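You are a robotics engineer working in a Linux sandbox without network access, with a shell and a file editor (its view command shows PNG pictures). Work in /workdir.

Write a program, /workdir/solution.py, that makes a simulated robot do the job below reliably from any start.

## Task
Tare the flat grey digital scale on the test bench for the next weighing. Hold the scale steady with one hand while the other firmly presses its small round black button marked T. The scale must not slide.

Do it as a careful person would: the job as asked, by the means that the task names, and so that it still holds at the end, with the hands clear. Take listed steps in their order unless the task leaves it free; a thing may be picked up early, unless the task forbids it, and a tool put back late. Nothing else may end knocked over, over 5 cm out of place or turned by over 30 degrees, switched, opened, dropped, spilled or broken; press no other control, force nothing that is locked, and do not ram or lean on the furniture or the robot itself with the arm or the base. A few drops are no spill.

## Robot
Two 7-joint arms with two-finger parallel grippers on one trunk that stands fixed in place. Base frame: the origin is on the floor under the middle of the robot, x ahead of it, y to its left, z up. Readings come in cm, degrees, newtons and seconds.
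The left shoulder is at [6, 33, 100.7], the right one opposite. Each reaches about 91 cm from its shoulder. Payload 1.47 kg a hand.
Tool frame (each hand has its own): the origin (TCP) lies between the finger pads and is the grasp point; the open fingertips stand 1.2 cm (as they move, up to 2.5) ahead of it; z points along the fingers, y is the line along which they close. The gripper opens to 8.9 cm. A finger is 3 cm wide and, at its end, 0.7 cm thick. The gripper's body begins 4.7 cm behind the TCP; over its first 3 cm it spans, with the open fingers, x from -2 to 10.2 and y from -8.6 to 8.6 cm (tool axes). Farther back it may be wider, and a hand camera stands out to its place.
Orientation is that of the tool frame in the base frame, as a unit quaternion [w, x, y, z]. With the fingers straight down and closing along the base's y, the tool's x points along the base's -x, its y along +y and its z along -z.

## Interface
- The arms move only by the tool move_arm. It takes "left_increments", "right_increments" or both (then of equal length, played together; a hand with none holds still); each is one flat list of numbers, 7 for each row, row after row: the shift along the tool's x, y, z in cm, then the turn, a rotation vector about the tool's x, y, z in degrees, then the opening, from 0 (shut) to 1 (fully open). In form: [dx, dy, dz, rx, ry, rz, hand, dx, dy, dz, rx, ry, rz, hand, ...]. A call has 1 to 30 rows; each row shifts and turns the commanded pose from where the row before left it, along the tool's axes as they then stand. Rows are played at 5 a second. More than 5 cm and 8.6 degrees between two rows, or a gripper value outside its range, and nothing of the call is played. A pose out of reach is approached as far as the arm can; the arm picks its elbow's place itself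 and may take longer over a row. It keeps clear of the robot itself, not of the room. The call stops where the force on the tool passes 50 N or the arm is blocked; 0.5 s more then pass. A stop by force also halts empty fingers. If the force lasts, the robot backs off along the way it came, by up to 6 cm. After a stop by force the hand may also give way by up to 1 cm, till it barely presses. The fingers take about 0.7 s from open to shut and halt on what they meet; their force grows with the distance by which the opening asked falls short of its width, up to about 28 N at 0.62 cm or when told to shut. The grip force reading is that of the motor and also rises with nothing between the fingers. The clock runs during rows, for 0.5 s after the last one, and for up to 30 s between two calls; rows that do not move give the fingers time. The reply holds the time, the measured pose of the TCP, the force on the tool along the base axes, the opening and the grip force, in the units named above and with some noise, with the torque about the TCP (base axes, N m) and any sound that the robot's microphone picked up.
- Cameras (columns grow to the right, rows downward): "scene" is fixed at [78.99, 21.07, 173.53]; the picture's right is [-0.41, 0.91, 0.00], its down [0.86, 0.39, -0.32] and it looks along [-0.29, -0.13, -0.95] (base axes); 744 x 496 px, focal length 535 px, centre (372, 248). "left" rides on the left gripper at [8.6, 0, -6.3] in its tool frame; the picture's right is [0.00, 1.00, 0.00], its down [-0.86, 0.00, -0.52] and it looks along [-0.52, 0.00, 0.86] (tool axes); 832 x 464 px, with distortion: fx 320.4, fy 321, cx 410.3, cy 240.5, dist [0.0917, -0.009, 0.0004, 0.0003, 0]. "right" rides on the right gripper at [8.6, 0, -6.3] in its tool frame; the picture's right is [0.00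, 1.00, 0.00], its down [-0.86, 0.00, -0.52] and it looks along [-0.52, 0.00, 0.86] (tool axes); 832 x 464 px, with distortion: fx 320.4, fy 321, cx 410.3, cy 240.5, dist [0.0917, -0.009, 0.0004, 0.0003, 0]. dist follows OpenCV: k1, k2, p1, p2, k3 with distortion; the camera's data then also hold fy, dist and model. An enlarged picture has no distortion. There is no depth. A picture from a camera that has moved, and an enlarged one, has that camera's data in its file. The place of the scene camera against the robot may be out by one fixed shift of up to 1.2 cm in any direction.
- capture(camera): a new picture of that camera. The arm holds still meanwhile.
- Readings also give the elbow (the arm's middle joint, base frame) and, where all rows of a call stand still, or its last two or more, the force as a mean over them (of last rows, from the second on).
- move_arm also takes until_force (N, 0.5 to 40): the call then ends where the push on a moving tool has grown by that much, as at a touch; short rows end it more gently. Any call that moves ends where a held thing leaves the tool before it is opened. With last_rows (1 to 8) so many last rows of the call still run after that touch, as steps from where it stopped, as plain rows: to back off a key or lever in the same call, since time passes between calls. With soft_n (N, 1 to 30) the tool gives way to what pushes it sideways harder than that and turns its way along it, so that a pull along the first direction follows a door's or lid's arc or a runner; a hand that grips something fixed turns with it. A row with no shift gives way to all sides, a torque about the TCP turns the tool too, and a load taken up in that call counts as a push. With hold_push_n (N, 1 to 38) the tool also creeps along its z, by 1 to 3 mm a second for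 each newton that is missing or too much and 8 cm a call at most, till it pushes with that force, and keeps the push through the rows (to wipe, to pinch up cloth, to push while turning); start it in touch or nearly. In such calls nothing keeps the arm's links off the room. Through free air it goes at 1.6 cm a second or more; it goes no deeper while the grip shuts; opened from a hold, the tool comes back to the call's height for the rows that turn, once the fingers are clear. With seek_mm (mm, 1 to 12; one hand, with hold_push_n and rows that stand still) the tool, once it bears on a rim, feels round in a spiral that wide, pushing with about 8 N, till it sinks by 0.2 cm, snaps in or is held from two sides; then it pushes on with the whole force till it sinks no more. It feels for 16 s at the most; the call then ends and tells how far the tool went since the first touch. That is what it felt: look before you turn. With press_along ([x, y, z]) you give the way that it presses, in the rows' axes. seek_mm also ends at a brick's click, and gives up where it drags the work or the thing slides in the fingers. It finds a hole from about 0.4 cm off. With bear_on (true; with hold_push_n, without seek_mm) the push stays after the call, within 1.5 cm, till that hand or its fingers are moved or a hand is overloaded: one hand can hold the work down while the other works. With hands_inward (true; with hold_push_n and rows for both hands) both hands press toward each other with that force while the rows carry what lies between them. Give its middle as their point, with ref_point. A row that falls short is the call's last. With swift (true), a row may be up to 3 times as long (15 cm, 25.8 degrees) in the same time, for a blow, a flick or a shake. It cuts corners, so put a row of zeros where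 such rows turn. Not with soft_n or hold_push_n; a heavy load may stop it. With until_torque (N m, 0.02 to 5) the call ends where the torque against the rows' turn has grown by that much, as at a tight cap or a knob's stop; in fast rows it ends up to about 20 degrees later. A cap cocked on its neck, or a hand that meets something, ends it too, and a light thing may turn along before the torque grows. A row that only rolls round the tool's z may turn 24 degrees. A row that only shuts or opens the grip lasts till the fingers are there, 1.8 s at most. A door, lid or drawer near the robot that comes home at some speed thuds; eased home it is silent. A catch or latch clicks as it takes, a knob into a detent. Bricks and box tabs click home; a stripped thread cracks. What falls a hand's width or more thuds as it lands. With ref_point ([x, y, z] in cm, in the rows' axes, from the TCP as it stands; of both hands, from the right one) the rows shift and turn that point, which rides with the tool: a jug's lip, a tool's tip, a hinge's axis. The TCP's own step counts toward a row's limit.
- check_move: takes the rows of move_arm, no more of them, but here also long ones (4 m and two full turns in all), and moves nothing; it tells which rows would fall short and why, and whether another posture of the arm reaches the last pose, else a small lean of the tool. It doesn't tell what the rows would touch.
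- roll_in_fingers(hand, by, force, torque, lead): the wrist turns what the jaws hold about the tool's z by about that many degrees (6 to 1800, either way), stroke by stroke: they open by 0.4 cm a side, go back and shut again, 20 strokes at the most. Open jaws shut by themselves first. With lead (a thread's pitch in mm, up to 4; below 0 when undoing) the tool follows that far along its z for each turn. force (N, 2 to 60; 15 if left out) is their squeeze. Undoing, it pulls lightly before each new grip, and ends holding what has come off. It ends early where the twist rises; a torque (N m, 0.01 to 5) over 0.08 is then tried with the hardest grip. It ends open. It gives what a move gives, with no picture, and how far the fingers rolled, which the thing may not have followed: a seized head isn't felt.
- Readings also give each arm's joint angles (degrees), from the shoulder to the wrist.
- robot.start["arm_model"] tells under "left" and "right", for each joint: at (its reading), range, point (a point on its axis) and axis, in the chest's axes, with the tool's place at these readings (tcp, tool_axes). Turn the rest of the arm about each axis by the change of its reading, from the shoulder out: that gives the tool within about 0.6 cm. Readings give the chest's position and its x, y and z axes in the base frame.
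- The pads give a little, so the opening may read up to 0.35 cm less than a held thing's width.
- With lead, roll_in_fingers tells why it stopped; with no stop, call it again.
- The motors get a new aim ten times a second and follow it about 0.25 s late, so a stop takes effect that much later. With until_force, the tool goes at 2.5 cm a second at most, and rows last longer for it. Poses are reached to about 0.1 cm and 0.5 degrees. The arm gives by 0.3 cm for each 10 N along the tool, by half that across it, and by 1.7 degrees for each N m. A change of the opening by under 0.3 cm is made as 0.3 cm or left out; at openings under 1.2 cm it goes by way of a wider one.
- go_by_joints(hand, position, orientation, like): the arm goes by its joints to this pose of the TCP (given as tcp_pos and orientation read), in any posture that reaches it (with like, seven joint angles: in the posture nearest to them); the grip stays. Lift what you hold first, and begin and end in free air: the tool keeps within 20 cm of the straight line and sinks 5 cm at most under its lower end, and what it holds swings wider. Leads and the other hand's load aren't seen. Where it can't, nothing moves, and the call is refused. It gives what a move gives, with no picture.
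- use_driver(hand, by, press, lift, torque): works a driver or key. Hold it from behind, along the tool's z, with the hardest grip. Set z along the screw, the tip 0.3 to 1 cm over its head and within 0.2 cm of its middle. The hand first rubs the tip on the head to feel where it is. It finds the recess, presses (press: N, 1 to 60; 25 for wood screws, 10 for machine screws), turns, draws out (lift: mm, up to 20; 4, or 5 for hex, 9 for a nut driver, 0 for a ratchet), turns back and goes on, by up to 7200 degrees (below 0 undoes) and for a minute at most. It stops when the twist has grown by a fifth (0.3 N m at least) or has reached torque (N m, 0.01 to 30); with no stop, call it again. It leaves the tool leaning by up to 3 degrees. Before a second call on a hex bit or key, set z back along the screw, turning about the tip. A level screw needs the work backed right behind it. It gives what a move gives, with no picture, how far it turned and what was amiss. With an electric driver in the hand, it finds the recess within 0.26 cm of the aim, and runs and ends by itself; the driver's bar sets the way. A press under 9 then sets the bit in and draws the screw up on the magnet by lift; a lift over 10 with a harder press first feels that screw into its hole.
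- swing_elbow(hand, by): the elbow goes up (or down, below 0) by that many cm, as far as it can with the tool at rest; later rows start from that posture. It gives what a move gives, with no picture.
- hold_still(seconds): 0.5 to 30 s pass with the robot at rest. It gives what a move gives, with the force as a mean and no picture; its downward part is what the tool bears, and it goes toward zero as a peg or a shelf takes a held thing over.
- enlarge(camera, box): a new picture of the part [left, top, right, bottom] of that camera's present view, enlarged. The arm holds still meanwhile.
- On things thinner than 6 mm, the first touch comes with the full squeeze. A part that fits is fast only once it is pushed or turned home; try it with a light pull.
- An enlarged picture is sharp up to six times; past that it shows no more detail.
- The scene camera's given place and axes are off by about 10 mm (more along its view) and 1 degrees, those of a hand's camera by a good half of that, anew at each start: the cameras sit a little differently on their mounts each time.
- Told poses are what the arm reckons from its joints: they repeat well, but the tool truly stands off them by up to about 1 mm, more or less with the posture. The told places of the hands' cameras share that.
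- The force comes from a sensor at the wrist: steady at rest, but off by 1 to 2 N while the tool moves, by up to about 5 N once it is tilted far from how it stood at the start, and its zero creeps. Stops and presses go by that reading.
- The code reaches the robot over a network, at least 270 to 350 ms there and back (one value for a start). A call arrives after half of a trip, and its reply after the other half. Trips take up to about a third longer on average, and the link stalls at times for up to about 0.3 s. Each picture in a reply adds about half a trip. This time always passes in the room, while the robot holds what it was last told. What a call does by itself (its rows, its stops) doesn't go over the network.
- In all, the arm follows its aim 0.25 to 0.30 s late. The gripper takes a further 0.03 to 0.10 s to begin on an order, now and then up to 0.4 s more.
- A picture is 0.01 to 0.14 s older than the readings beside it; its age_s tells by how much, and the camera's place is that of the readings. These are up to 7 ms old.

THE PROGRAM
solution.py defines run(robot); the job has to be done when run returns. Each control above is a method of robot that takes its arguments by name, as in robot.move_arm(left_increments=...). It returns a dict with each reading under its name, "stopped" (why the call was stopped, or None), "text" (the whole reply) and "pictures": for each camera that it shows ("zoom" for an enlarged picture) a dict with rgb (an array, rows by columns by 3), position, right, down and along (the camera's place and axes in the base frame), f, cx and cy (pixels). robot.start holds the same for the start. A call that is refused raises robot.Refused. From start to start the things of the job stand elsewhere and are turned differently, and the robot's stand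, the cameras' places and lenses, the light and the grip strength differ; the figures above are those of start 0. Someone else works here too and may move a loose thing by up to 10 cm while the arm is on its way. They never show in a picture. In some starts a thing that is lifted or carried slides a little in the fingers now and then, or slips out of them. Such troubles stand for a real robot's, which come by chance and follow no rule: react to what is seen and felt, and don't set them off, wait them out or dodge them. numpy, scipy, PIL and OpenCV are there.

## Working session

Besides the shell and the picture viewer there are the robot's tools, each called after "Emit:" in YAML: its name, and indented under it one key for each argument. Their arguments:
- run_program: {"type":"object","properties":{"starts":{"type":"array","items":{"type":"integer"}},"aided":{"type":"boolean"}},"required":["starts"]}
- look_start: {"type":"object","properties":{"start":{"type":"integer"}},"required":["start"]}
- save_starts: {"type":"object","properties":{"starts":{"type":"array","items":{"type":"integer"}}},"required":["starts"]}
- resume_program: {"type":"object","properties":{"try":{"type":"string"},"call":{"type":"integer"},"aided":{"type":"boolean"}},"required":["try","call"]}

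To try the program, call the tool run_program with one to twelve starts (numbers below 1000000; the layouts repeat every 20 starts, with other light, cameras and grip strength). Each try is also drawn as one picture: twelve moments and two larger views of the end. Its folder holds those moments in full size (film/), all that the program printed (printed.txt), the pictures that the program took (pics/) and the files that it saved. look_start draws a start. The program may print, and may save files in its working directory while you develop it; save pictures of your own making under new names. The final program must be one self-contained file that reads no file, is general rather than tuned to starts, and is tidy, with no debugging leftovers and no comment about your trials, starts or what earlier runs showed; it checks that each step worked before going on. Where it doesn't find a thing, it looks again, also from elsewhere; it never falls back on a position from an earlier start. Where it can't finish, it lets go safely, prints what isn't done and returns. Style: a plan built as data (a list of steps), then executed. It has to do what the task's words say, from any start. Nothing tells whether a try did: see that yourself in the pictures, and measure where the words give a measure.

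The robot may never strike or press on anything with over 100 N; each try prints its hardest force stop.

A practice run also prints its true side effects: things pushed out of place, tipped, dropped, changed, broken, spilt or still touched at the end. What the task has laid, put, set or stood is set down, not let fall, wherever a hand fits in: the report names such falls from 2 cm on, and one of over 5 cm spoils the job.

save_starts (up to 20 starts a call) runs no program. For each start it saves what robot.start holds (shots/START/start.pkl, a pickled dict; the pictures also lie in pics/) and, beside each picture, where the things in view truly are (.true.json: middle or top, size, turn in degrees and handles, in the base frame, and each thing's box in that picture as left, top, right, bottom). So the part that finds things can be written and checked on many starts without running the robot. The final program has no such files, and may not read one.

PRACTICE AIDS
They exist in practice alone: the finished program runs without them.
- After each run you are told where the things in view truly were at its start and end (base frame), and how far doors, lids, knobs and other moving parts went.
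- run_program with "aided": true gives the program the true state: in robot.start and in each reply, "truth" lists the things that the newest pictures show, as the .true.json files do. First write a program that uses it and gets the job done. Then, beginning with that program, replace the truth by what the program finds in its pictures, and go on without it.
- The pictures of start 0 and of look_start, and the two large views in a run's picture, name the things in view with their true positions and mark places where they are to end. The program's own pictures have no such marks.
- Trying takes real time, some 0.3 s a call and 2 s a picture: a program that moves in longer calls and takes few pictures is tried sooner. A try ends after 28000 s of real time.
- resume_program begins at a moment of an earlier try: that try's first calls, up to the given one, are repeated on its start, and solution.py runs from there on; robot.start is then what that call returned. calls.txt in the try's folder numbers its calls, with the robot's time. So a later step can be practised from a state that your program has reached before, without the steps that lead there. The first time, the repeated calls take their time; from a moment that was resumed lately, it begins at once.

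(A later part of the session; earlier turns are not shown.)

View /workdir/pics/sheet0.png

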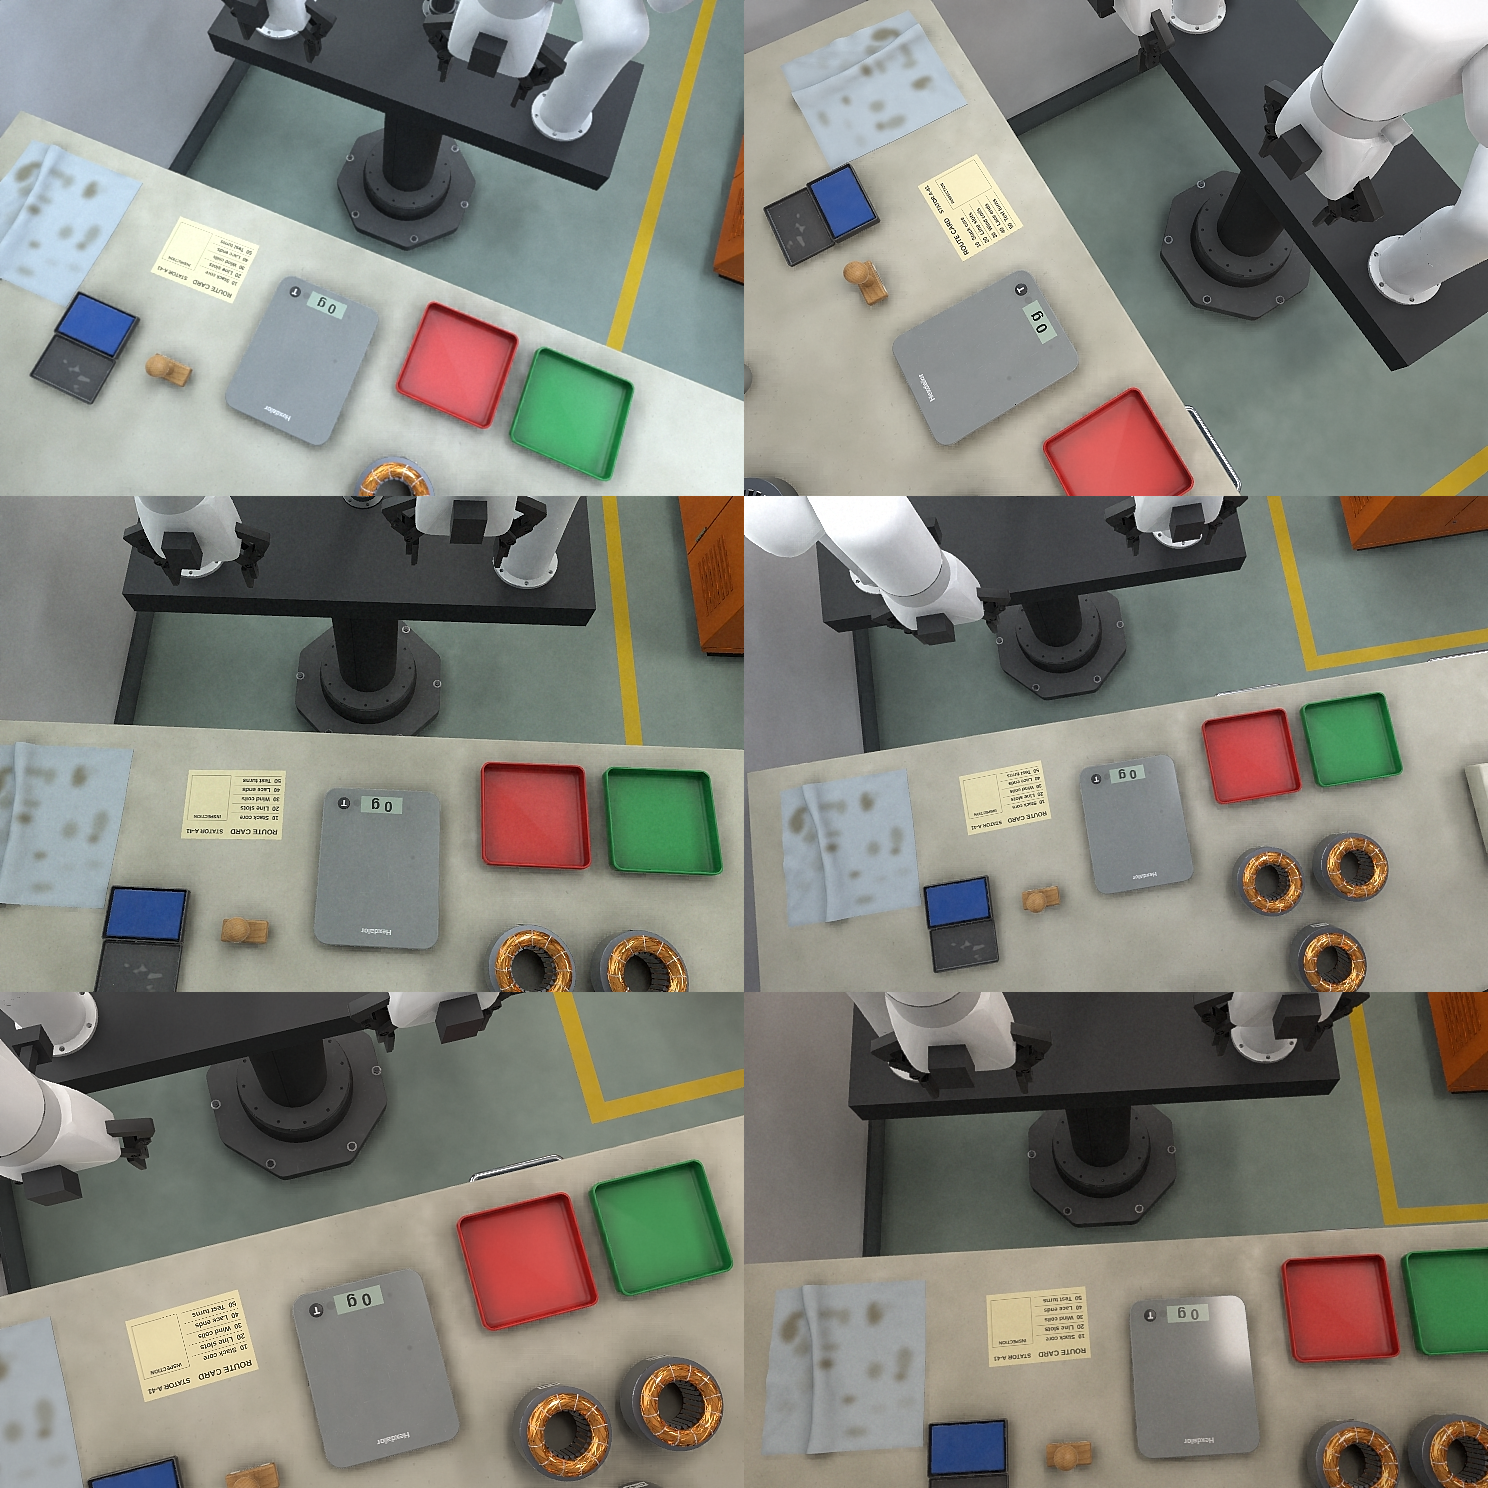

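View /workdir/pics/sheet1.png

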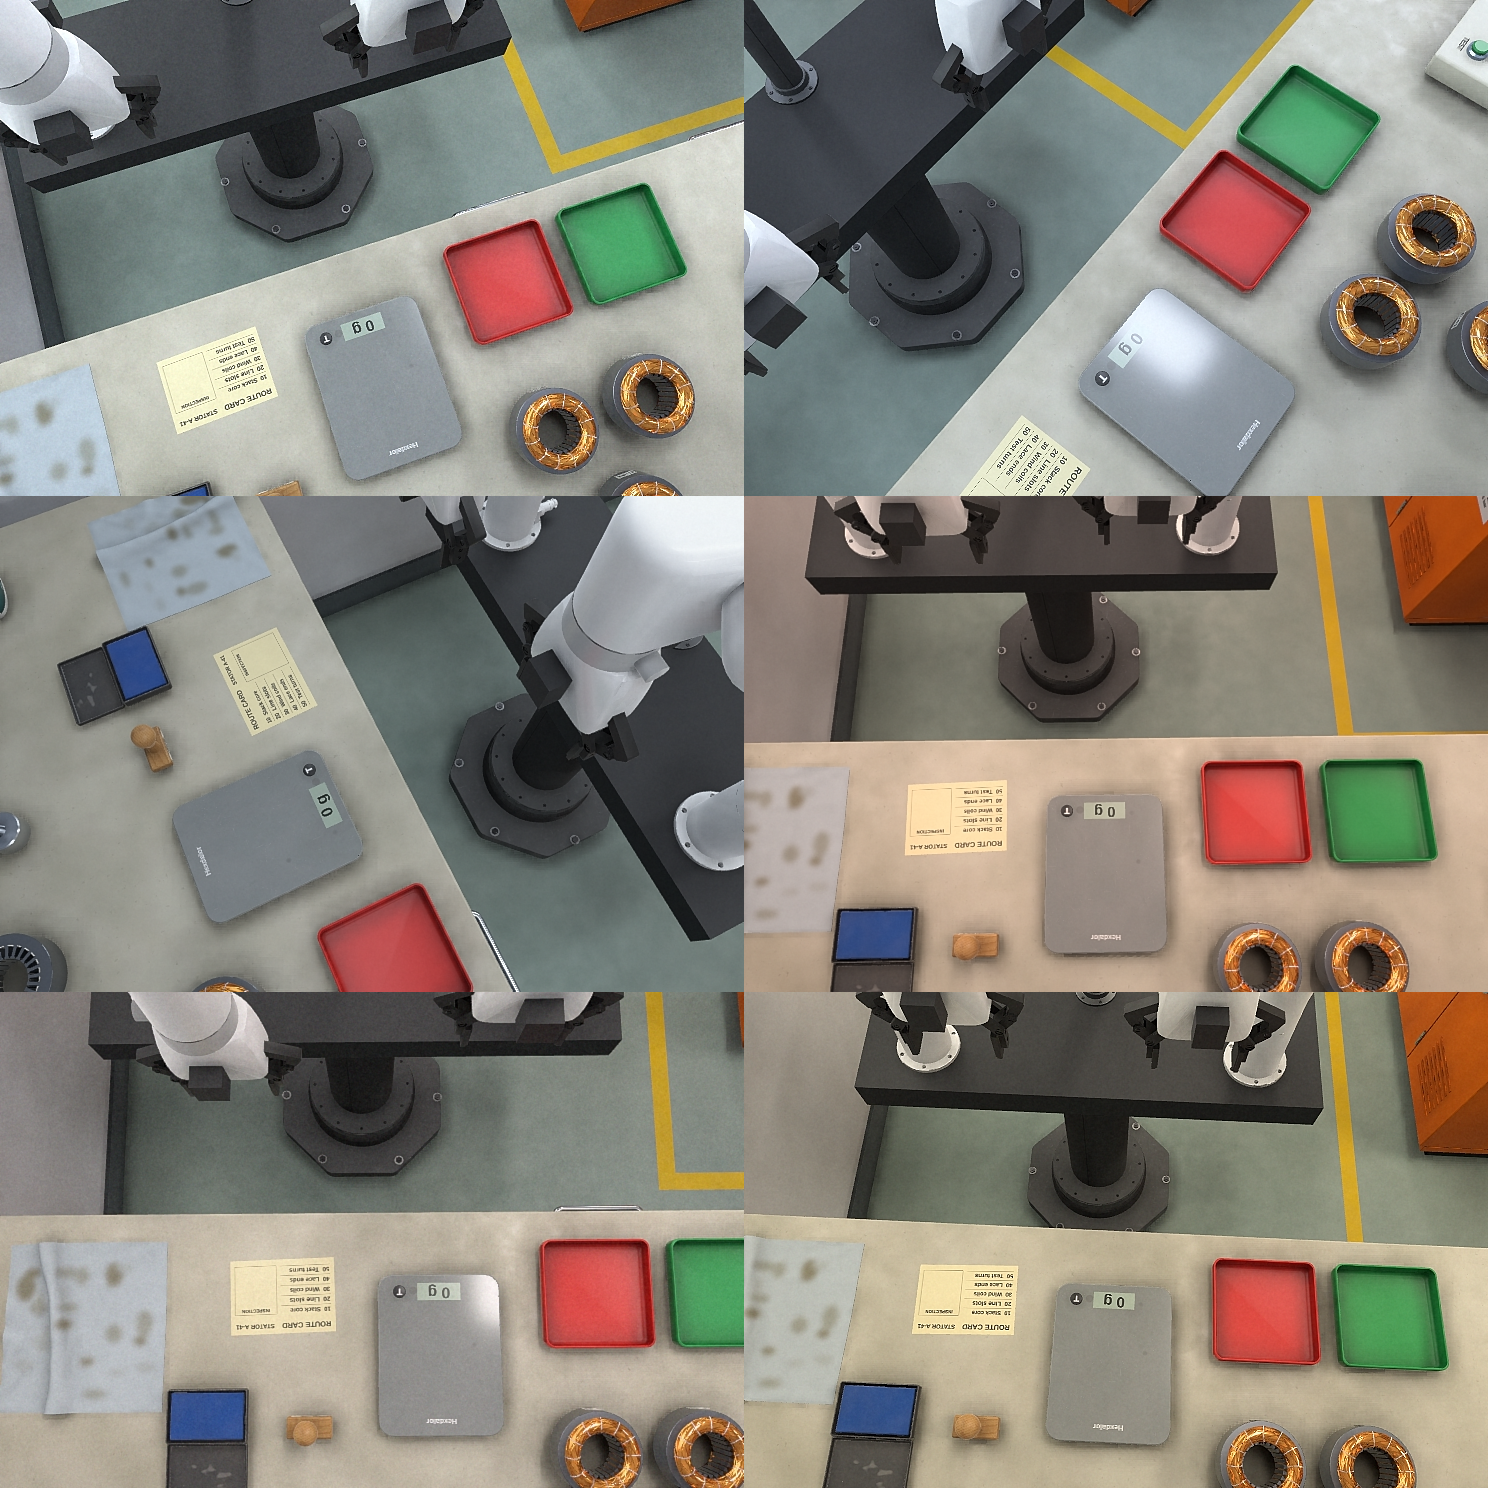

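View /workdir/pics/sheet2.png

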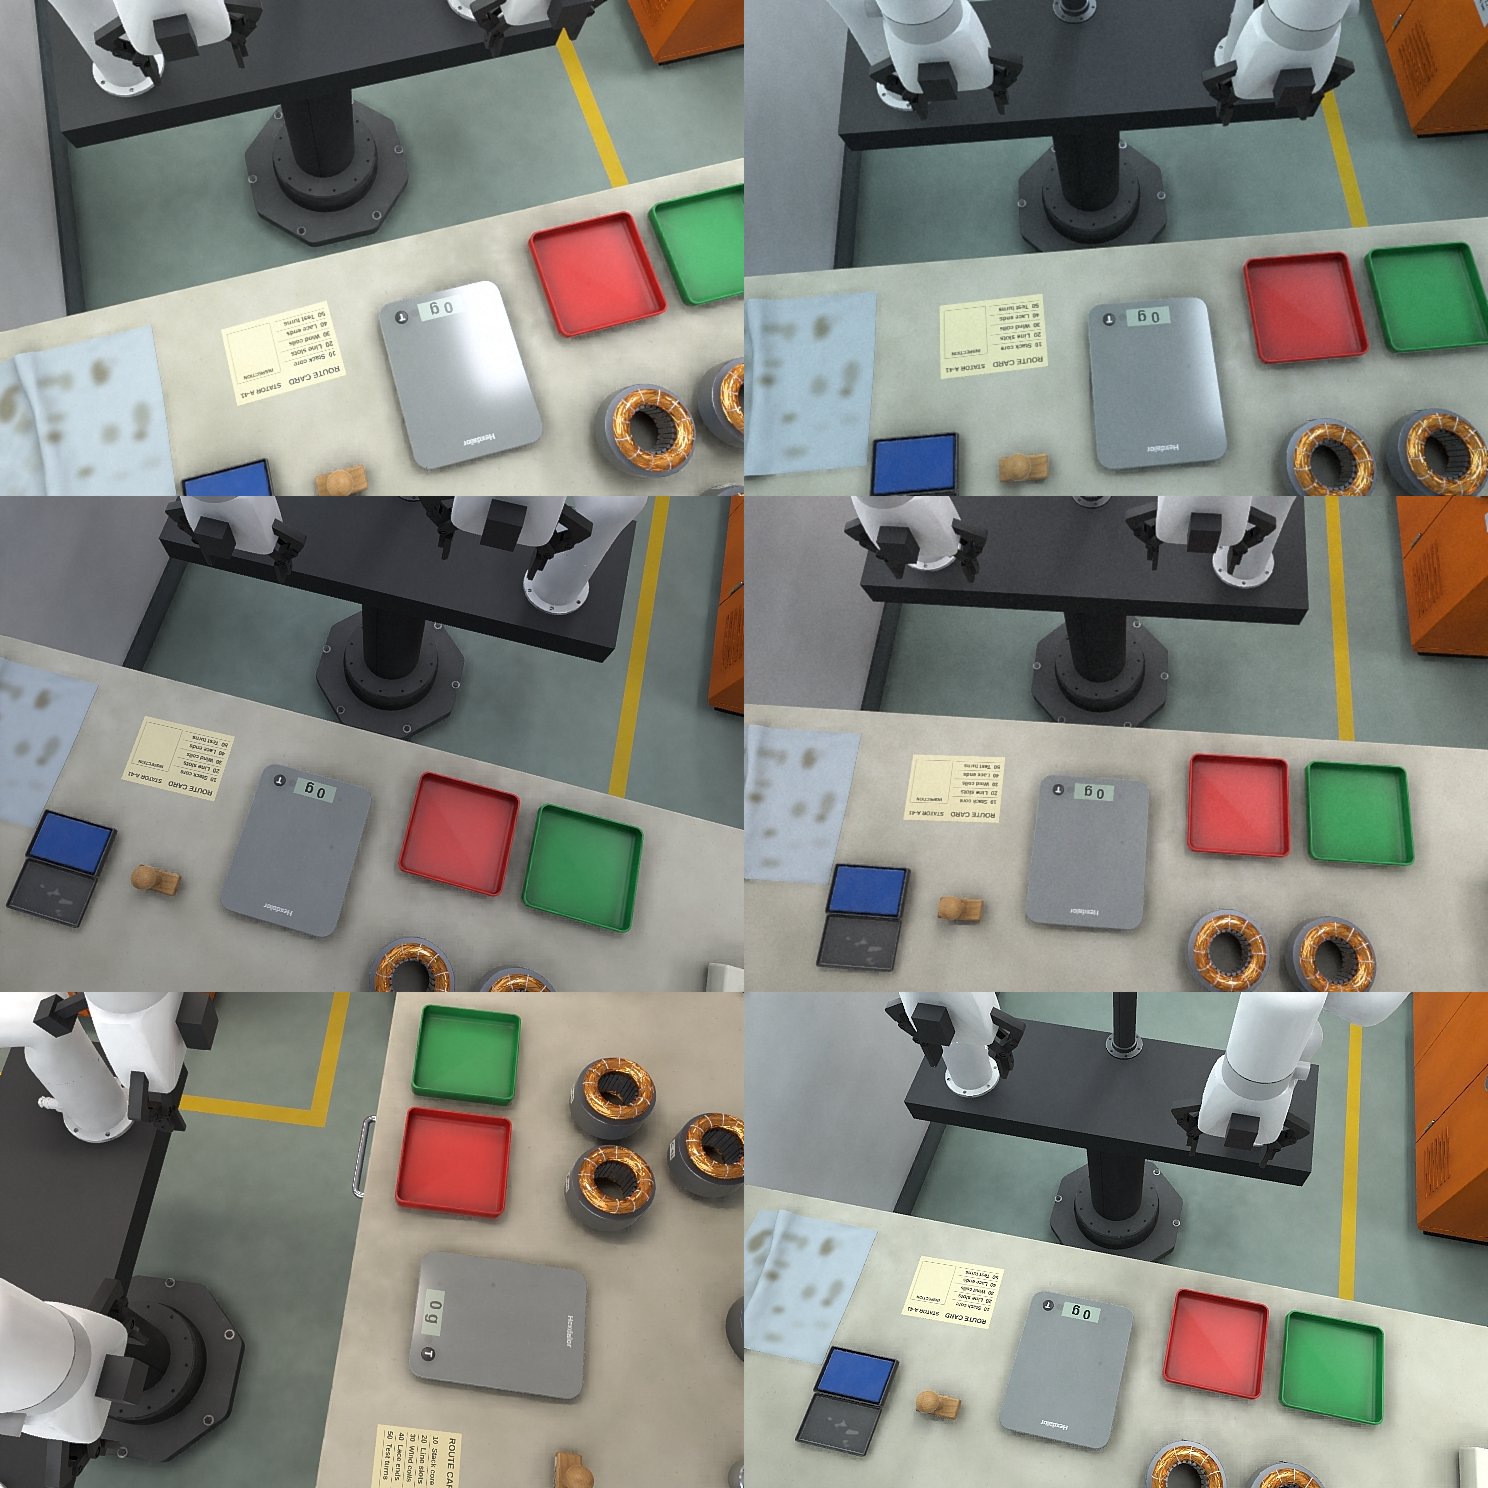

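```bash
mkdir -p /workdir/dev && cd /workdir && cat > dev/base.py <<'EOF'
import numpy as np, cv2
from scipy.spatial.transform import Rotation as Rot
UP=np.array([0,0,1.0])
def pose(r,h):
    w,x,y,z=r[h+'_orientation']
    return np.array(r[h+'_tcp_pos'],float),Rot.from_quat([x,y,z,w]).as_matrix()
def lean(head,tilt,roll=0):
    down=np.diag([-1.,1,-1])
    return (Rot.from_euler('z',head,degrees=True)*Rot.from_euler('y',-tilt,degrees=True)).as_matrix()@down@Rot.from_euler('z',roll,degrees=True).as_matrix()
def nrows(a,b,step=3.0,turn=6.0):
    return max(1,int(np.ceil(max(np.linalg.norm(b[0]-a[0])/step,np.degrees(Rot.from_matrix(a[1].T@b[1]).magnitude())/turn))))
def rows(a,b,n,grip):
    rv=Rot.from_matrix(a[1].T@b[1]).as_rotvec()/n
    R=a[1];out=[]
    for i in range(n):
        out+=list(R.T@(b[0]-a[0])/n)+list(np.degrees(rv))+[grip]
        R=R@Rot.from_rotvec(rv).as_matrix()
    return [float(v) for v in out]
class B:
    def __init__(s,robot): s.robot=robot; s.r=robot.start
    def go(s,grip=0,step=3.0,**kw):
        t={h:kw.pop(h) for h in('left','right') if h in kw}
        n=max(nrows(pose(s.r,h),g,step) for h,g in t.items())
        s.r=s.robot.move_arm(**{h+'_increments':rows(pose(s.r,h),g,n,grip) for h,g in t.items()},**kw)
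        s.show(); return s.r
    def show(s):
        r=s.r
        print('t',r['clock'],'stop',r['stopped'],'pics',list(r.get('pictures',{})))
        for h in('left','right'): print('   ',h,r[h+'_tcp_pos'],'F',r[h+'_force'],'T',r[h+'_wrist_torque'],'w',r[h+'_width'],'J',r[h+'_joint angles'])
        for x in things(r):
            if 'scale' in x['name']: print('   ',x['name'],x['centre'],x.get('yaw'),x.get('now'))
def things(r):
    t=r.get('truth') or []
    if isinstance(t,dict): t=t.get('things',[])
    return t
def thing(r,name): return next(x for x in things(r) if x['name']==name)
EOF
cat dev/base.py > solution.py; cat >> solution.py <<'EOF'
def run(robot):
    b=B(robot)
    print(robot.start['truth'])
    btn=np.array(thing(b.r,'digital scale tare button')['handles'][0]); c=np.array(thing(b.r,'digital scale')['centre'])
    hold=c+[-4,5.5,0.9]
    RL=lean(-30,25); RR=lean(30,25)
    r=b.go(left=(hold+[0,0,12]-RL[:,2]*4,RL),right=(btn+[0,0,12]-RR[:,2]*4,RR))
    print(r['text'])
    for cam in('scene','left','right'): robot.capture(camera=cam)
    r=b.go(left=(hold+[0,0,2]-RL[:,2]*2.5,RL),right=(btn+[0,0,2]-RR[:,2]*2.5,RR))
    for cam in('scene','left','right'): robot.capture(camera=cam)
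    p,R=pose(b.r,'left')
    r=b.go(left=(p-[0,0,4],RL),step=0.2,until_force=3)
    print(r['text'])
    b.r=robot.move_arm(left_increments=[0,0,0,0,0,0,0]*8,hold_push_n=10,bear_on=True,press_along=[float(v) for v in RL.T@-UP]); b.show(); print(b.r['text'])
    for cam in('scene','left','right'): b.r=robot.capture(camera=cam)
    b.show()
    p,R=pose(b.r,'right')
    r=b.go(right=(p-[0,0,4],RR),step=0.2,until_force=2)
    print(r['text'])
    for i in range(8):
        b.r=robot.move_arm(right_increments=[float(v) for v in RR.T@[0,0,-0.1]]+[0,0,0,0]+[0]*21)
        print(b.r['text'].splitlines()[-1])
        b.r=robot.capture(camera='right'); b.show()
        if abs(b.r['right_force'][2])>25: break
    for cam in('scene','left'): b.r=robot.capture(camera=cam)
    p,R=pose(b.r,'right'); b.go(right=(p+[0,0,6],RR))
    robot.capture(camera='right')
    p,R=pose(b.r,'left'); b.go(left=(p+[0,0,6],RL))
    for cam in('scene','left','right'): b.r=robot.capture(camera=cam)
    b.show()
EOF
```

```text
(no output)
```

Emit:
run_program:
  starts: [0]
  aided: true

```text
start 0: the program crashed; ended at 16 s after 13 calls; force stops 0; side effects: scale is still touched; picture: runs/002_start0/film.png
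truly, at the start (base frame, cm): digital scale middle [74.0, 7.0, 88.9], turned -90.0 degrees; digital scale tare button middle [65.4, 1.5, 89.9], slid to -0.0 (shut 0.0, open 0.2); route card middle [65.8, -15.0, 88.0], turned -88.0 degrees; red tray middle [65.8, 29.0, 89.2], turned -90.0 degrees
truly, at the end (base frame, cm): digital scale middle [74.0, 7.0, 88.9], turned -90.0 degrees; digital scale tare button middle [65.4, 1.5, 89.9], slid to -0.0 (shut 0.0, open 0.2); red tray middle [65.8, 29.0, 89.2], turned -90.0 degrees; route card middle [65.8, -15.0, 88.0], turned -88.0 degrees; wound stator middle [86.8, 27.0, 91.6], turned -90.0 degrees; rubber stamp middle [83.8, -11.0, 91.9], turned -90.0 degrees; right bench drawer middle [67.0, 34.7, 75.8], slid to 0.0 (shut 0.0, open 35.0); ink pad middle [85.8, -25.0, 88.8], turned -90.0 degrees; wound stator middle [86.8, 41.0, 91.6], turned -90.0 degrees; green tray middle [65.8, 47.0, 89.2], turned -90.0 degrees; bare stator core middle [109.0, 11.0, 90.0], turned 0.0 degrees; plug gauge middle [105.8, -8.0, 93.5], turned -90.0 degrees; rag middle [69.8, -43.1, 88.3], its own corners [[57.9, -31.6, 88.1], [58.2, -54.1, 88.1], [81.6, -54.3, 88.1], [81.7, -31.5, 88.2]], 96% lying open
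truly, parts that move: digital scale tare button slides from 0 (shut) to 2 (open) mm: -0 at the start, -0 to -0 on the way, -0 at the end; right bench drawer slides from 0 (shut) to 350 (open) mm: 0 at the start, 0 to 0 on the way, 0 at the end
_force: 23.0
left_joint angles: [144.7, -44.2, -115.2, 97.8, -50.4, 42.8, -164.0]
left_elbow: [26.69, 41.81, 120.2]
right_tcp_pos: [64.43, 0.93, 94.28]
right_orientation: [0.208, -0.253, 0.943, 0.055]
right_force: [-0.2, 0.2, -0.3]
right_wrist_torque: [-0.02, -0.04, -0.04]
right_width: 0.0
right_gripper_force: 22.8
right_joint angles: [16.8, 25.9, 15.5, 96.6, -11.6, 33.9, -172.6]
right_elbow: [22.19, -26.71, 124.92]
left joints allow a turn about the tool's z of: [20.0, -360.0]
chest position: [0.01, 0.01, 100.7]
chest axes: [[1.0, 0.0, 0.0], [0.0, 1.0, 0.0], [0.0, 0.0, 1.0]]
stopped in row 10 (left hand): the force on the tool changed by as much as was asked; the commanded pose now lies on the row's line, as far along as the tool got
t 14.1 stop None pics []
    left [69.14, 13.02, 92.63] F [-3.5, 2.7, 10.2] T [0.07, 0.17, -0.02] w 0.0 J [144.7, -44.2, -115.2, 97.9, -50.8, 42.6, -163.7]
    right [64.41, 0.92, 94.3] F [-0.2, 0.1, -0.2] T [-0.01, -0.03, -0.03] w 0.0 J [16.8, 25.9, 15.5, 96.6, -11.6, 33.9, -172.6]
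    digital scale [74.0, 7.0, 88.9] -90.0 None
    digital scale tare button [65.4, 1.5, 89.9] None -0.0
clock: 14.1
left_tcp_pos: [69.14, 13.02, 92.63]
left_orientation: [0.209, 0.252, 0.943, -0.056]
left_force: [-3.5, 2.7, 10.2]
left_mean force: [-3.09, 2.3, 8.94]
left_still pressing with: 10
left_wrist_torque: [0.07, 0.17, -0.02]
left_width: 0.0
left_gripper_force: 21.8
left_joint angles: [144.7, -44.2, -115.2, 97.9, -50.8, 42.6, -163.7]
left_elbow: [26.71, 41.91, 120.09]
right_tcp_pos: [64.41, 0.92, 94.3]
right_orientation: [0.208, -0.253, 0.943, 0.055]
right_force: [-0.2, 0.1, -0.2]
right_mean force: [-0.17, 0.08, -0.23]
right_wrist_torque: [-0.01, -0.03, -0.03]
right_width: 0.0
right_gripper_force: 22.2
right_joint angles: [16.8, 25.9, 15.5, 96.6, -11.6, 33.9, -172.6]
right_elbow: [22.19, -26.71, 124.92]
left joints allow a turn about the tool's z of: [20.0, -360.0]
chest position: [-0.02, 0.01, 100.7]
chest axes: [[1.0, 0.0, 0.0003], [0.0, 1.0, 0.0], [-0.0003, 0.0, 1.0]]
Traceback (most recent call last):
  File "solution.py", line 53, in run
    b.show()
    ~~~~~~^^
  File "solution.py", line 28, in show
    print('t',r['clock'],'stop',r['stopped'],'pics',list(r.get('pictures',{})))
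              ~^^^^^^^^^
KeyError: 'clock'
```

```bash
cd /workdir && ls runs/002_start0 runs/002_start0/pics runs/002_start0/film; cat runs/002_start0/calls.txt | cut -c1-200; head -c 2500 runs/002_start0/printed.txt; cat > dev/sheet.py <<'EOF'
import sys
from PIL import Image
out=sys.argv[1]; cols=int(sys.argv[2]); ims=[Image.open(p) for p in sys.argv[3:]]
w=max(i.width for i in ims);h=max(i.height for i in ims)
W=Image.new('RGB',(w*cols,h*((len(ims)+cols-1)//cols)))
for j,i in enumerate(ims): W.paste(i,((j%cols)*w,(j//cols)*h))
W.save(out)
EOF
```

```text
runs/002_start0:
calls.txt
film
film.png
pics
printed.txt
solution.py

runs/002_start0/film:
00_0s.png
01_0s.png
02_4s.png
03_4s.png
04_7s.png
05_7s.png
06_14s.png
07_14s.png
08_14s.png
09_14s.png
10_16s.png
11_16s.png

runs/002_start0/pics:
000_left.json
000_left.png
000_right.json
000_right.png
000_scene.json
000_scene.png
002_scene.json
002_scene.png
003_left.json
003_left.png
004_right.json
004_right.png
006_scene.json
006_scene.png
007_left.json
007_left.png
008_right.json
008_right.png
012_scene.json
012_scene.png
013_left.json
013_left.png
014_right.json
014_right.png
1 3.8 s move_arm
2 4.0 s capture
3 4.6 s capture
4 5.1 s capture
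5 7.1 s move_arm
6 7.5 s capture
7 8.0 s capture
8 8.6 s capture
9 11.6 s move_arm
10 14.1 s move_arm
11 14.5 s capture
12 15.0 s capture
13 15.5 s capture
[{'name': 'digital scale', 'centre': [74.0, 7.0, 88.9], 'size': [17.0, 22.0, 1.8], 'yaw': -90.0, 'tilt': 0, 'foot_top_z': [88.0, 89.8]}, {'name': 'digital scale tare button', 'centre': [65.4, 1.5, 89.9], 'handles': [[65.4, 1.5, 90.1]], 'moves': 'slides', 'axis': [0.0, 0.0, -1.0], 'now': -0.0, 'shut_open': [0.0, 0.2]}, {'name': 'route card', 'centre': [65.8, -15.0, 88.0], 'size': [14.8, 10.5, 0.0], 'yaw': -88.0, 'tilt': 0, 'foot_top_z': [88.0, 88.0]}, {'name': 'red tray', 'centre': [65.8, 29.0, 89.2], 'size': [15.0, 15.0, 2.5], 'yaw': -90.0, 'tilt': 0, 'foot_top_z': [88.0, 90.5]}]
t 3.8 stop None pics []
    left [68.55, 13.38, 105.38] F [0.0, 0.0, 0.2] T [0.0, 0.02, 0.0] w 0.0 J [141.5, -37.3, -105.7, 88.3, -40.0, 57.1, -170.6]
    right [63.95, 0.68, 105.8] F [-0.1, 0.5, -0.3] T [-0.05, -0.03, -0.05] w 0.0 J [16.6, 19.8, 16.5, 86.4, -7.9, 49.5, -175.3]
    digital scale [74.0, 7.0, 88.9] -90.0 None
    digital scale tare button [65.4, 1.5, 89.9] None -0.0
clock: 3.8
left_tcp_pos: [68.55, 13.38, 105.38]
left_orientation: [0.21, 0.252, 0.943, -0.056]
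left_force: [0.0, 0.0, 0.2]
left_wrist_torque: [0.0, 0.02, 0.0]
left_width: 0.0
left_gripper_force: 22.6
left_joint angles: [141.5, -37.3, -105.7, 88.3, -40.0, 57.1, -170.6]
left_elbow: [23.9, 40.81, 123.19]
right_tcp_pos: [63.95, 0.68, 105.8]
right_orientation: [0.211, -0.253, 0.942, 0.056]
right_force: [-0.1, 0.5, -0.3]
right_wrist_torque: [-0.05, -0.03, -0.05]
right_width: 0.0
right_gripper_force: 22.3
right_joint angles: [16.6, 19.8, 16.5, 86.4, -7.9, 49.5, -175.3]
right_elbow: [19.61, -27.41, 126.6]
left joints allow a turn about the tool's z of: [10.0, -360.0]
right joints allow a turn about the tool's z of: [360.0, 0.0]
chest position: [0.01, 0.01, 100.7]
chest axes: [[1.0, 0.0, 0.0], [0.0, 1.0, 0.0], [0.0, 0.0, 1.0]]
t 7.1 stop None pics []
    left [69.05, 13.05, 94.1] F [-0.1, 0.2, 0.3] T [-0.02, 0.01, -0.01] w 0.0 J [144.2, -43.1, -114.0, 97.2, -48.8, 44.2, -164.9]
    right [64.44, 0.94, 94.28] F [0.0, 0.2, -0.5] T [-0.01, -0.02, -0.03] w 0.0 J [16.8, 25.9, 15.5, 96.6, -11.6, 33.9, -172.6]
    digital scale [74.0, 7.0, 88.9] -90.0 None
    digital scale tare button [65.4, 1.5, 89.9] None -0.0
t 11.6 stop stopped in row 10 (left hand): the force on the tool changed by as much as was asked; the commanded pose now lies on the row's line, as far along as the tool got pics []
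    left [69.12, 13.03, 92.63] F [0.0, 0.3, 0.8] T [-0.01, 0.05, -0.01] w 0.0 J [144.7, -44.2, -115.2, 97.8, -50.4, 42.8, -164.0]
```

View /workdir/runs/002_start0/film.png

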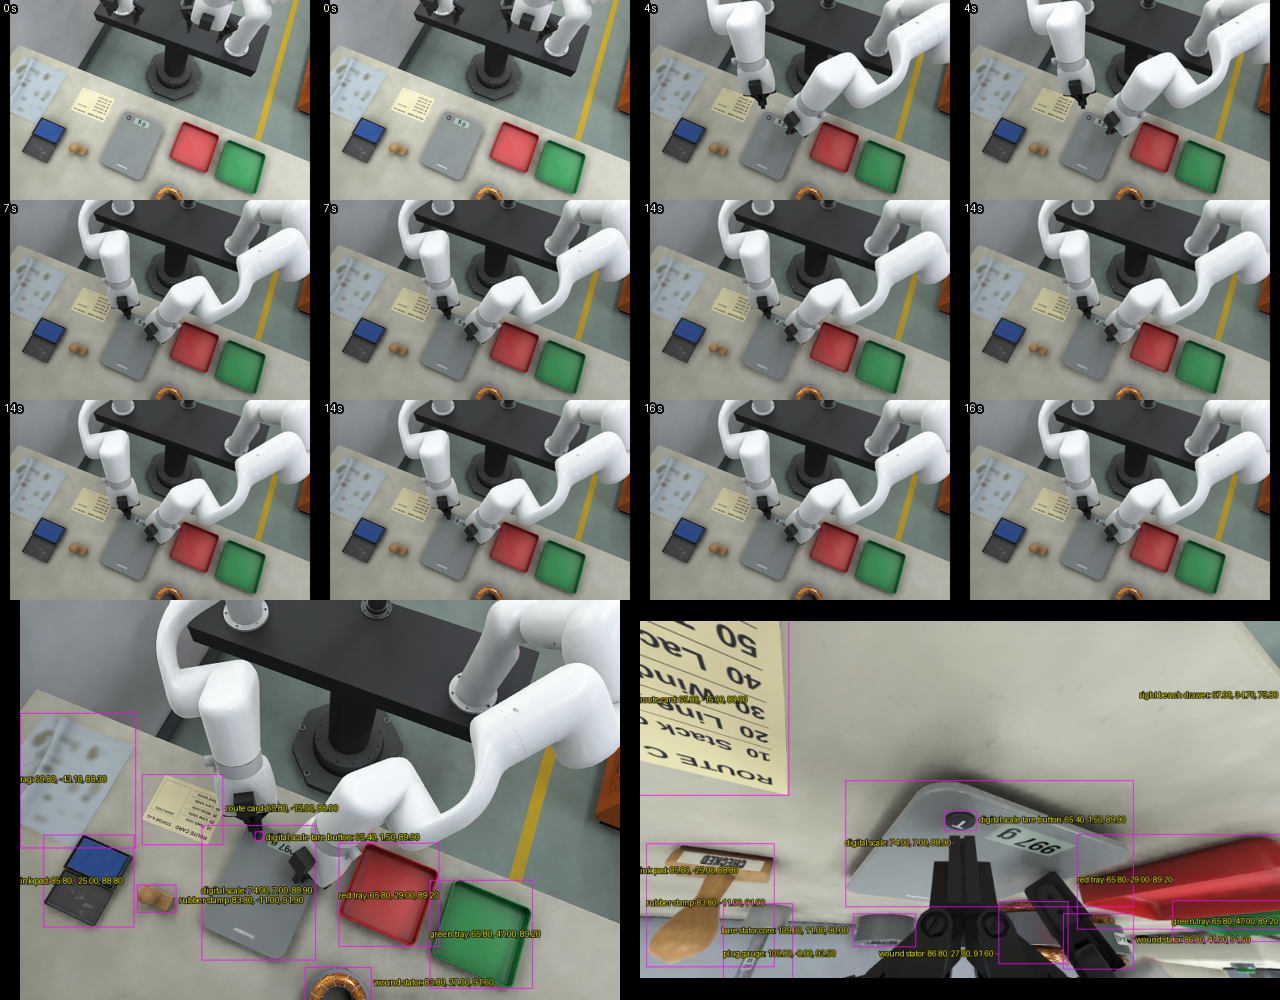

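```bash
cd /workdir && P=runs/002_start0/pics; python3 dev/sheet.py pics/a.png 2 $P/003_left.png $P/004_right.png $P/007_left.png $P/008_right.png $P/013_left.png $P/014_right.png
```

```text
(no output)
```

View /workdir/pics/a.png

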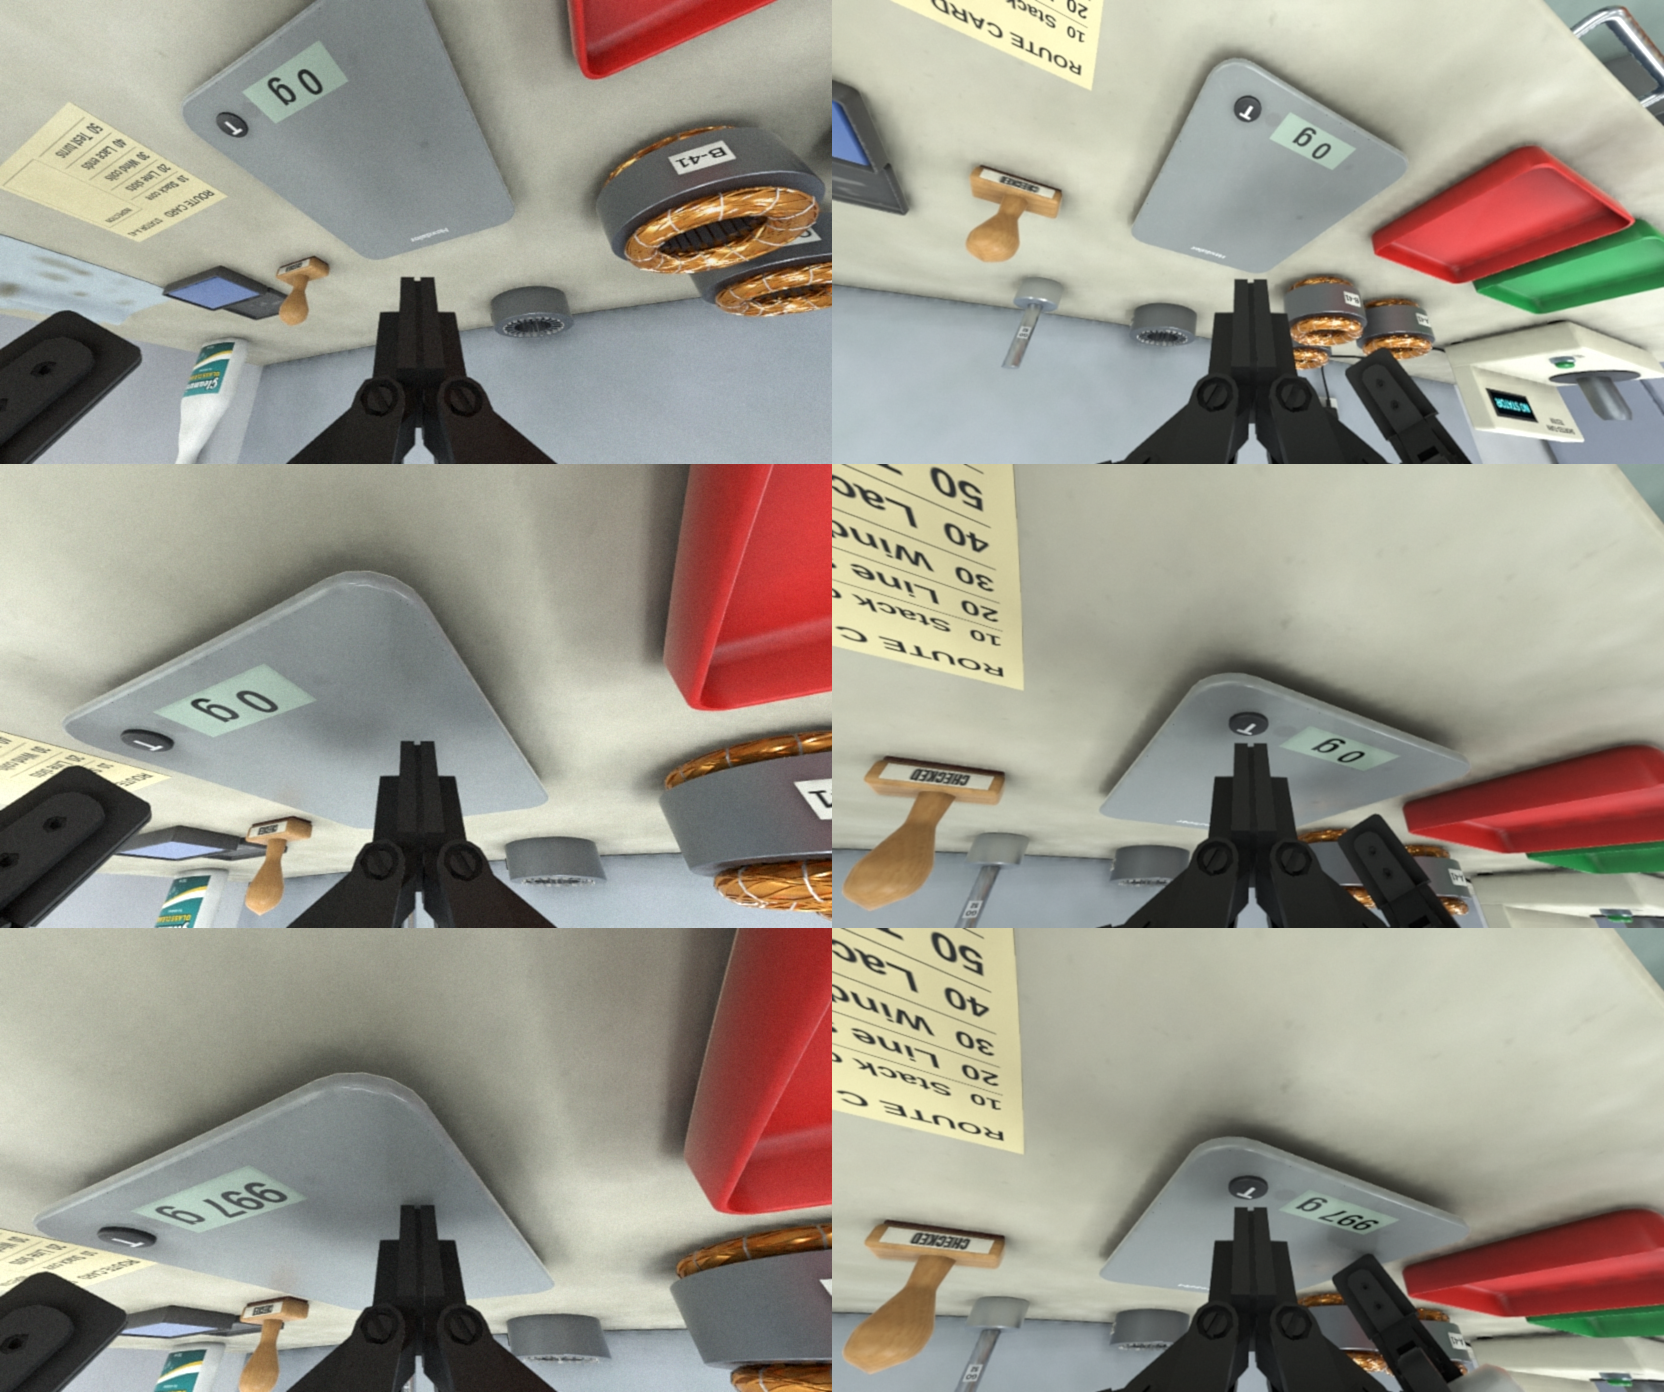

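```bash
cd /workdir && cat dev/base.py > solution.py; cat >> solution.py <<'EOF'
def run(robot):
    b=B(robot)
    btn=np.array(thing(b.r,'digital scale tare button')['handles'][0]); c=np.array(thing(b.r,'digital scale')['centre'])
    hold=c+[-4,5.5,0.9]
    RL=lean(-30,25); RR=lean(30,25)
    r=b.go(left=(hold+[0,0,12]-RL[:,2]*4,RL),right=(btn+[0,0,12]-RR[:,2]*4,RR))
    r=b.go(left=(hold+[0,0,2]-RL[:,2]*2.5,RL),right=(btn+[0,0,2]-RR[:,2]*2.5-RR[:,0]*0.7,RR))
    p,R=pose(b.r,'left')
    r=b.go(left=(p-[0,0,4],RL),step=0.2,until_force=3)
    b.r=robot.move_arm(left_increments=[0,0,0,0,0,0,0]*8,hold_push_n=10,bear_on=True,press_along=[float(v) for v in RL.T@-UP]); b.show()
    p,R=pose(b.r,'right')
    r=b.go(right=(p-[0,0,4],RR),step=0.2,until_force=2)
    print(r['text'])
    c=robot.capture(camera='right'); print(c['text'], list(c))
    for i in range(10):
        b.r=robot.move_arm(right_increments=[float(v) for v in RR.T@[0,0,-0.1]]+[0,0,0,0]+[0]*21)
        print(b.r['text'].splitlines()[-1]); b.show()
        c=robot.capture(camera='right'); print(thing(c,'digital scale tare button')['now'])
        if abs(b.r['right_force'][2])>20: break
    for cam in('left',): robot.capture(camera=cam)
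    p,R=pose(b.r,'right'); b.go(right=(p+[0,0,6],RR))
    robot.capture(camera='right')
    robot.hold_still(seconds=3)
    robot.capture(camera='right')
    p,R=pose(b.r,'left'); b.go(left=(p+[0,0,6],RL))
    robot.capture(camera='right')
    robot.hold_still(seconds=5)
    robot.capture(camera='right')
EOF
```

```text
(no output)
```

Emit:
run_program:
  starts: [0]
  aided: true

```text
start 0: the program ran to its end; ended at 52 s after 35 calls; force stops 0; side effects: none; picture: runs/003_start0/film.png
truly, at the start (base frame, cm): digital scale middle [74.0, 7.0, 88.9], turned -90.0 degrees; digital scale tare button middle [65.4, 1.5, 89.9], slid to -0.0 (shut 0.0, open 0.2); route card middle [65.8, -15.0, 88.0], turned -88.0 degrees; red tray middle [65.8, 29.0, 89.2], turned -90.0 degrees
truly, at the end (base frame, cm): digital scale middle [74.0, 7.0, 88.9], turned -90.0 degrees; digital scale tare button middle [65.4, 1.5, 89.9], slid to -0.0 (shut 0.0, open 0.2); red tray middle [65.8, 29.0, 89.2], turned -90.0 degrees; route card middle [65.8, -15.0, 88.0], turned -88.0 degrees; wound stator middle [86.8, 27.0, 91.6], turned -90.0 degrees; rubber stamp middle [83.8, -11.0, 91.9], turned -90.0 degrees; right bench drawer middle [67.0, 34.7, 75.8], slid to 0.0 (shut 0.0, open 35.0); wound stator middle [86.8, 41.0, 91.6], turned -90.0 degrees; ink pad middle [85.8, -25.0, 88.8], turned -90.0 degrees; green tray middle [65.8, 47.0, 89.2], turned -90.0 degrees; wound stator middle [100.8, 34.0, 91.6], turned -90.0 degrees; bare stator core middle [109.0, 11.0, 90.0], turned 0.0 degrees; plug gauge middle [105.8, -8.0, 93.5], turned -90.0 degrees
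truly, parts that move: digital scale tare button slides from 0 (shut) to 2 (open) mm: -0 at the start, -0 to 2 on the way, -0 at the end; right bench drawer slides from 0 (shut) to 350 (open) mm: 0 at the start, 0 to 0 on the way, 0 at the end
F [-3.1, 2.1, 9.8] T [0.1, 0.15, 0.0] w 0.0 J [144.6, -44.3, -115.0, 98.0, -51.1, 42.5, -163.5]
    right [64.94, 1.29, 92.63] F [-0.9, -0.8, 7.3] T [-0.12, 0.06, -0.04] w 0.0 J [17.2, 28.2, 15.0, 96.2, -12.8, 31.9, -171.7]
    digital scale [74.0, 7.0, 88.9] -90.0 None
    digital scale tare button [65.4, 1.5, 89.7] None 0.2
0.2
chest axes: [[1.0, 0.0, 0.0006], [0.0, 1.0, 0.0001], [-0.0006, -0.0001, 1.0]]
t 31.4 stop None pics []
    left [69.09, 13.03, 92.64] F [-2.7, 2.0, 9.7] T [0.11, 0.16, 0.02] w 0.0 J [144.6, -44.3, -115.0, 98.0, -51.2, 42.5, -163.5]
    right [64.95, 1.29, 92.62] F [-3.7, -2.5, 9.0] T [-0.16, 0.14, -0.03] w 0.0 J [17.2, 28.3, 15.1, 96.0, -12.8, 32.2, -171.7]
    digital scale [74.0, 7.0, 88.9] -90.0 None
    digital scale tare button [65.4, 1.5, 89.7] None 0.2
0.2
chest axes: [[1.0, 0.0, 0.0005], [0.0, 1.0, 0.0], [-0.0005, 0.0, 1.0]]
t 33.6 stop None pics []
    left [69.09, 13.03, 92.64] F [-2.8, 2.1, 9.8] T [0.09, 0.14, -0.01] w 0.0 J [144.6, -44.3, -115.0, 98.0, -51.2, 42.5, -163.5]
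    right [64.94, 1.29, 92.62] F [-2.0, -1.7, 9.7] T [-0.12, 0.1, -0.02] w 0.0 J [17.2, 28.2, 15.0, 96.2, -12.8, 31.8, -171.7]
    digital scale [74.0, 7.0, 88.9] -90.0 None
    digital scale tare button [65.4, 1.5, 89.7] None 0.2
0.2
chest axes: [[1.0, 0.0, 0.0006], [0.0, 1.0, 0.0001], [-0.0006, -0.0001, 1.0]]
t 35.9 stop None pics []
    left [69.09, 13.03, 92.64] F [-2.6, 2.2, 9.6] T [0.08, 0.14, -0.02] w 0.0 J [144.6, -44.3, -115.0, 98.0, -51.2, 42.5, -163.5]
    right [64.95, 1.3, 92.62] F [-4.8, -3.3, 11.4] T [-0.17, 0.19, -0.03] w 0.0 J [17.2, 28.3, 15.1, 96.0, -12.8, 32.1, -171.7]
    digital scale [74.0, 7.0, 88.9] -90.0 None
    digital scale tare button [65.4, 1.5, 89.7] None 0.2
0.2
t 38.3 stop None pics []
    left [69.09, 13.03, 92.64] F [-3.2, 2.2, 9.7] T [0.1, 0.16, 0.01] w 0.0 J [144.6, -44.3, -115.0, 98.0, -51.1, 42.6, -163.5]
    right [65.0, 1.22, 97.74] F [-0.2, 0.4, 0.1] T [-0.04, -0.03, -0.04] w 0.0 J [16.0, 25.2, 16.9, 91.9, -11.2, 39.3, -173.1]
    digital scale [74.0, 7.0, 88.9] -90.0 None
    digital scale tare button [65.4, 1.5, 89.9] None -0.0
t 44.5 stop None pics []
    left [69.07, 13.05, 97.9] F [0.2, 0.1, 0.3] T [0.0, 0.04, -0.01] w 0.0 J [142.7, -42.3, -109.7, 94.3, -47.3, 49.3, -166.2]
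    right [65.01, 1.25, 97.75] F [-0.4, 0.5, 0.1] T [-0.07, -0.04, -0.06] w 0.0 J [16.1, 25.2, 16.9, 91.9, -11.3, 39.3, -173.0]
    digital scale [74.0, 7.0, 88.9] -90.0 None
    digital scale tare button [65.4, 1.5, 89.9] None -0.0
```

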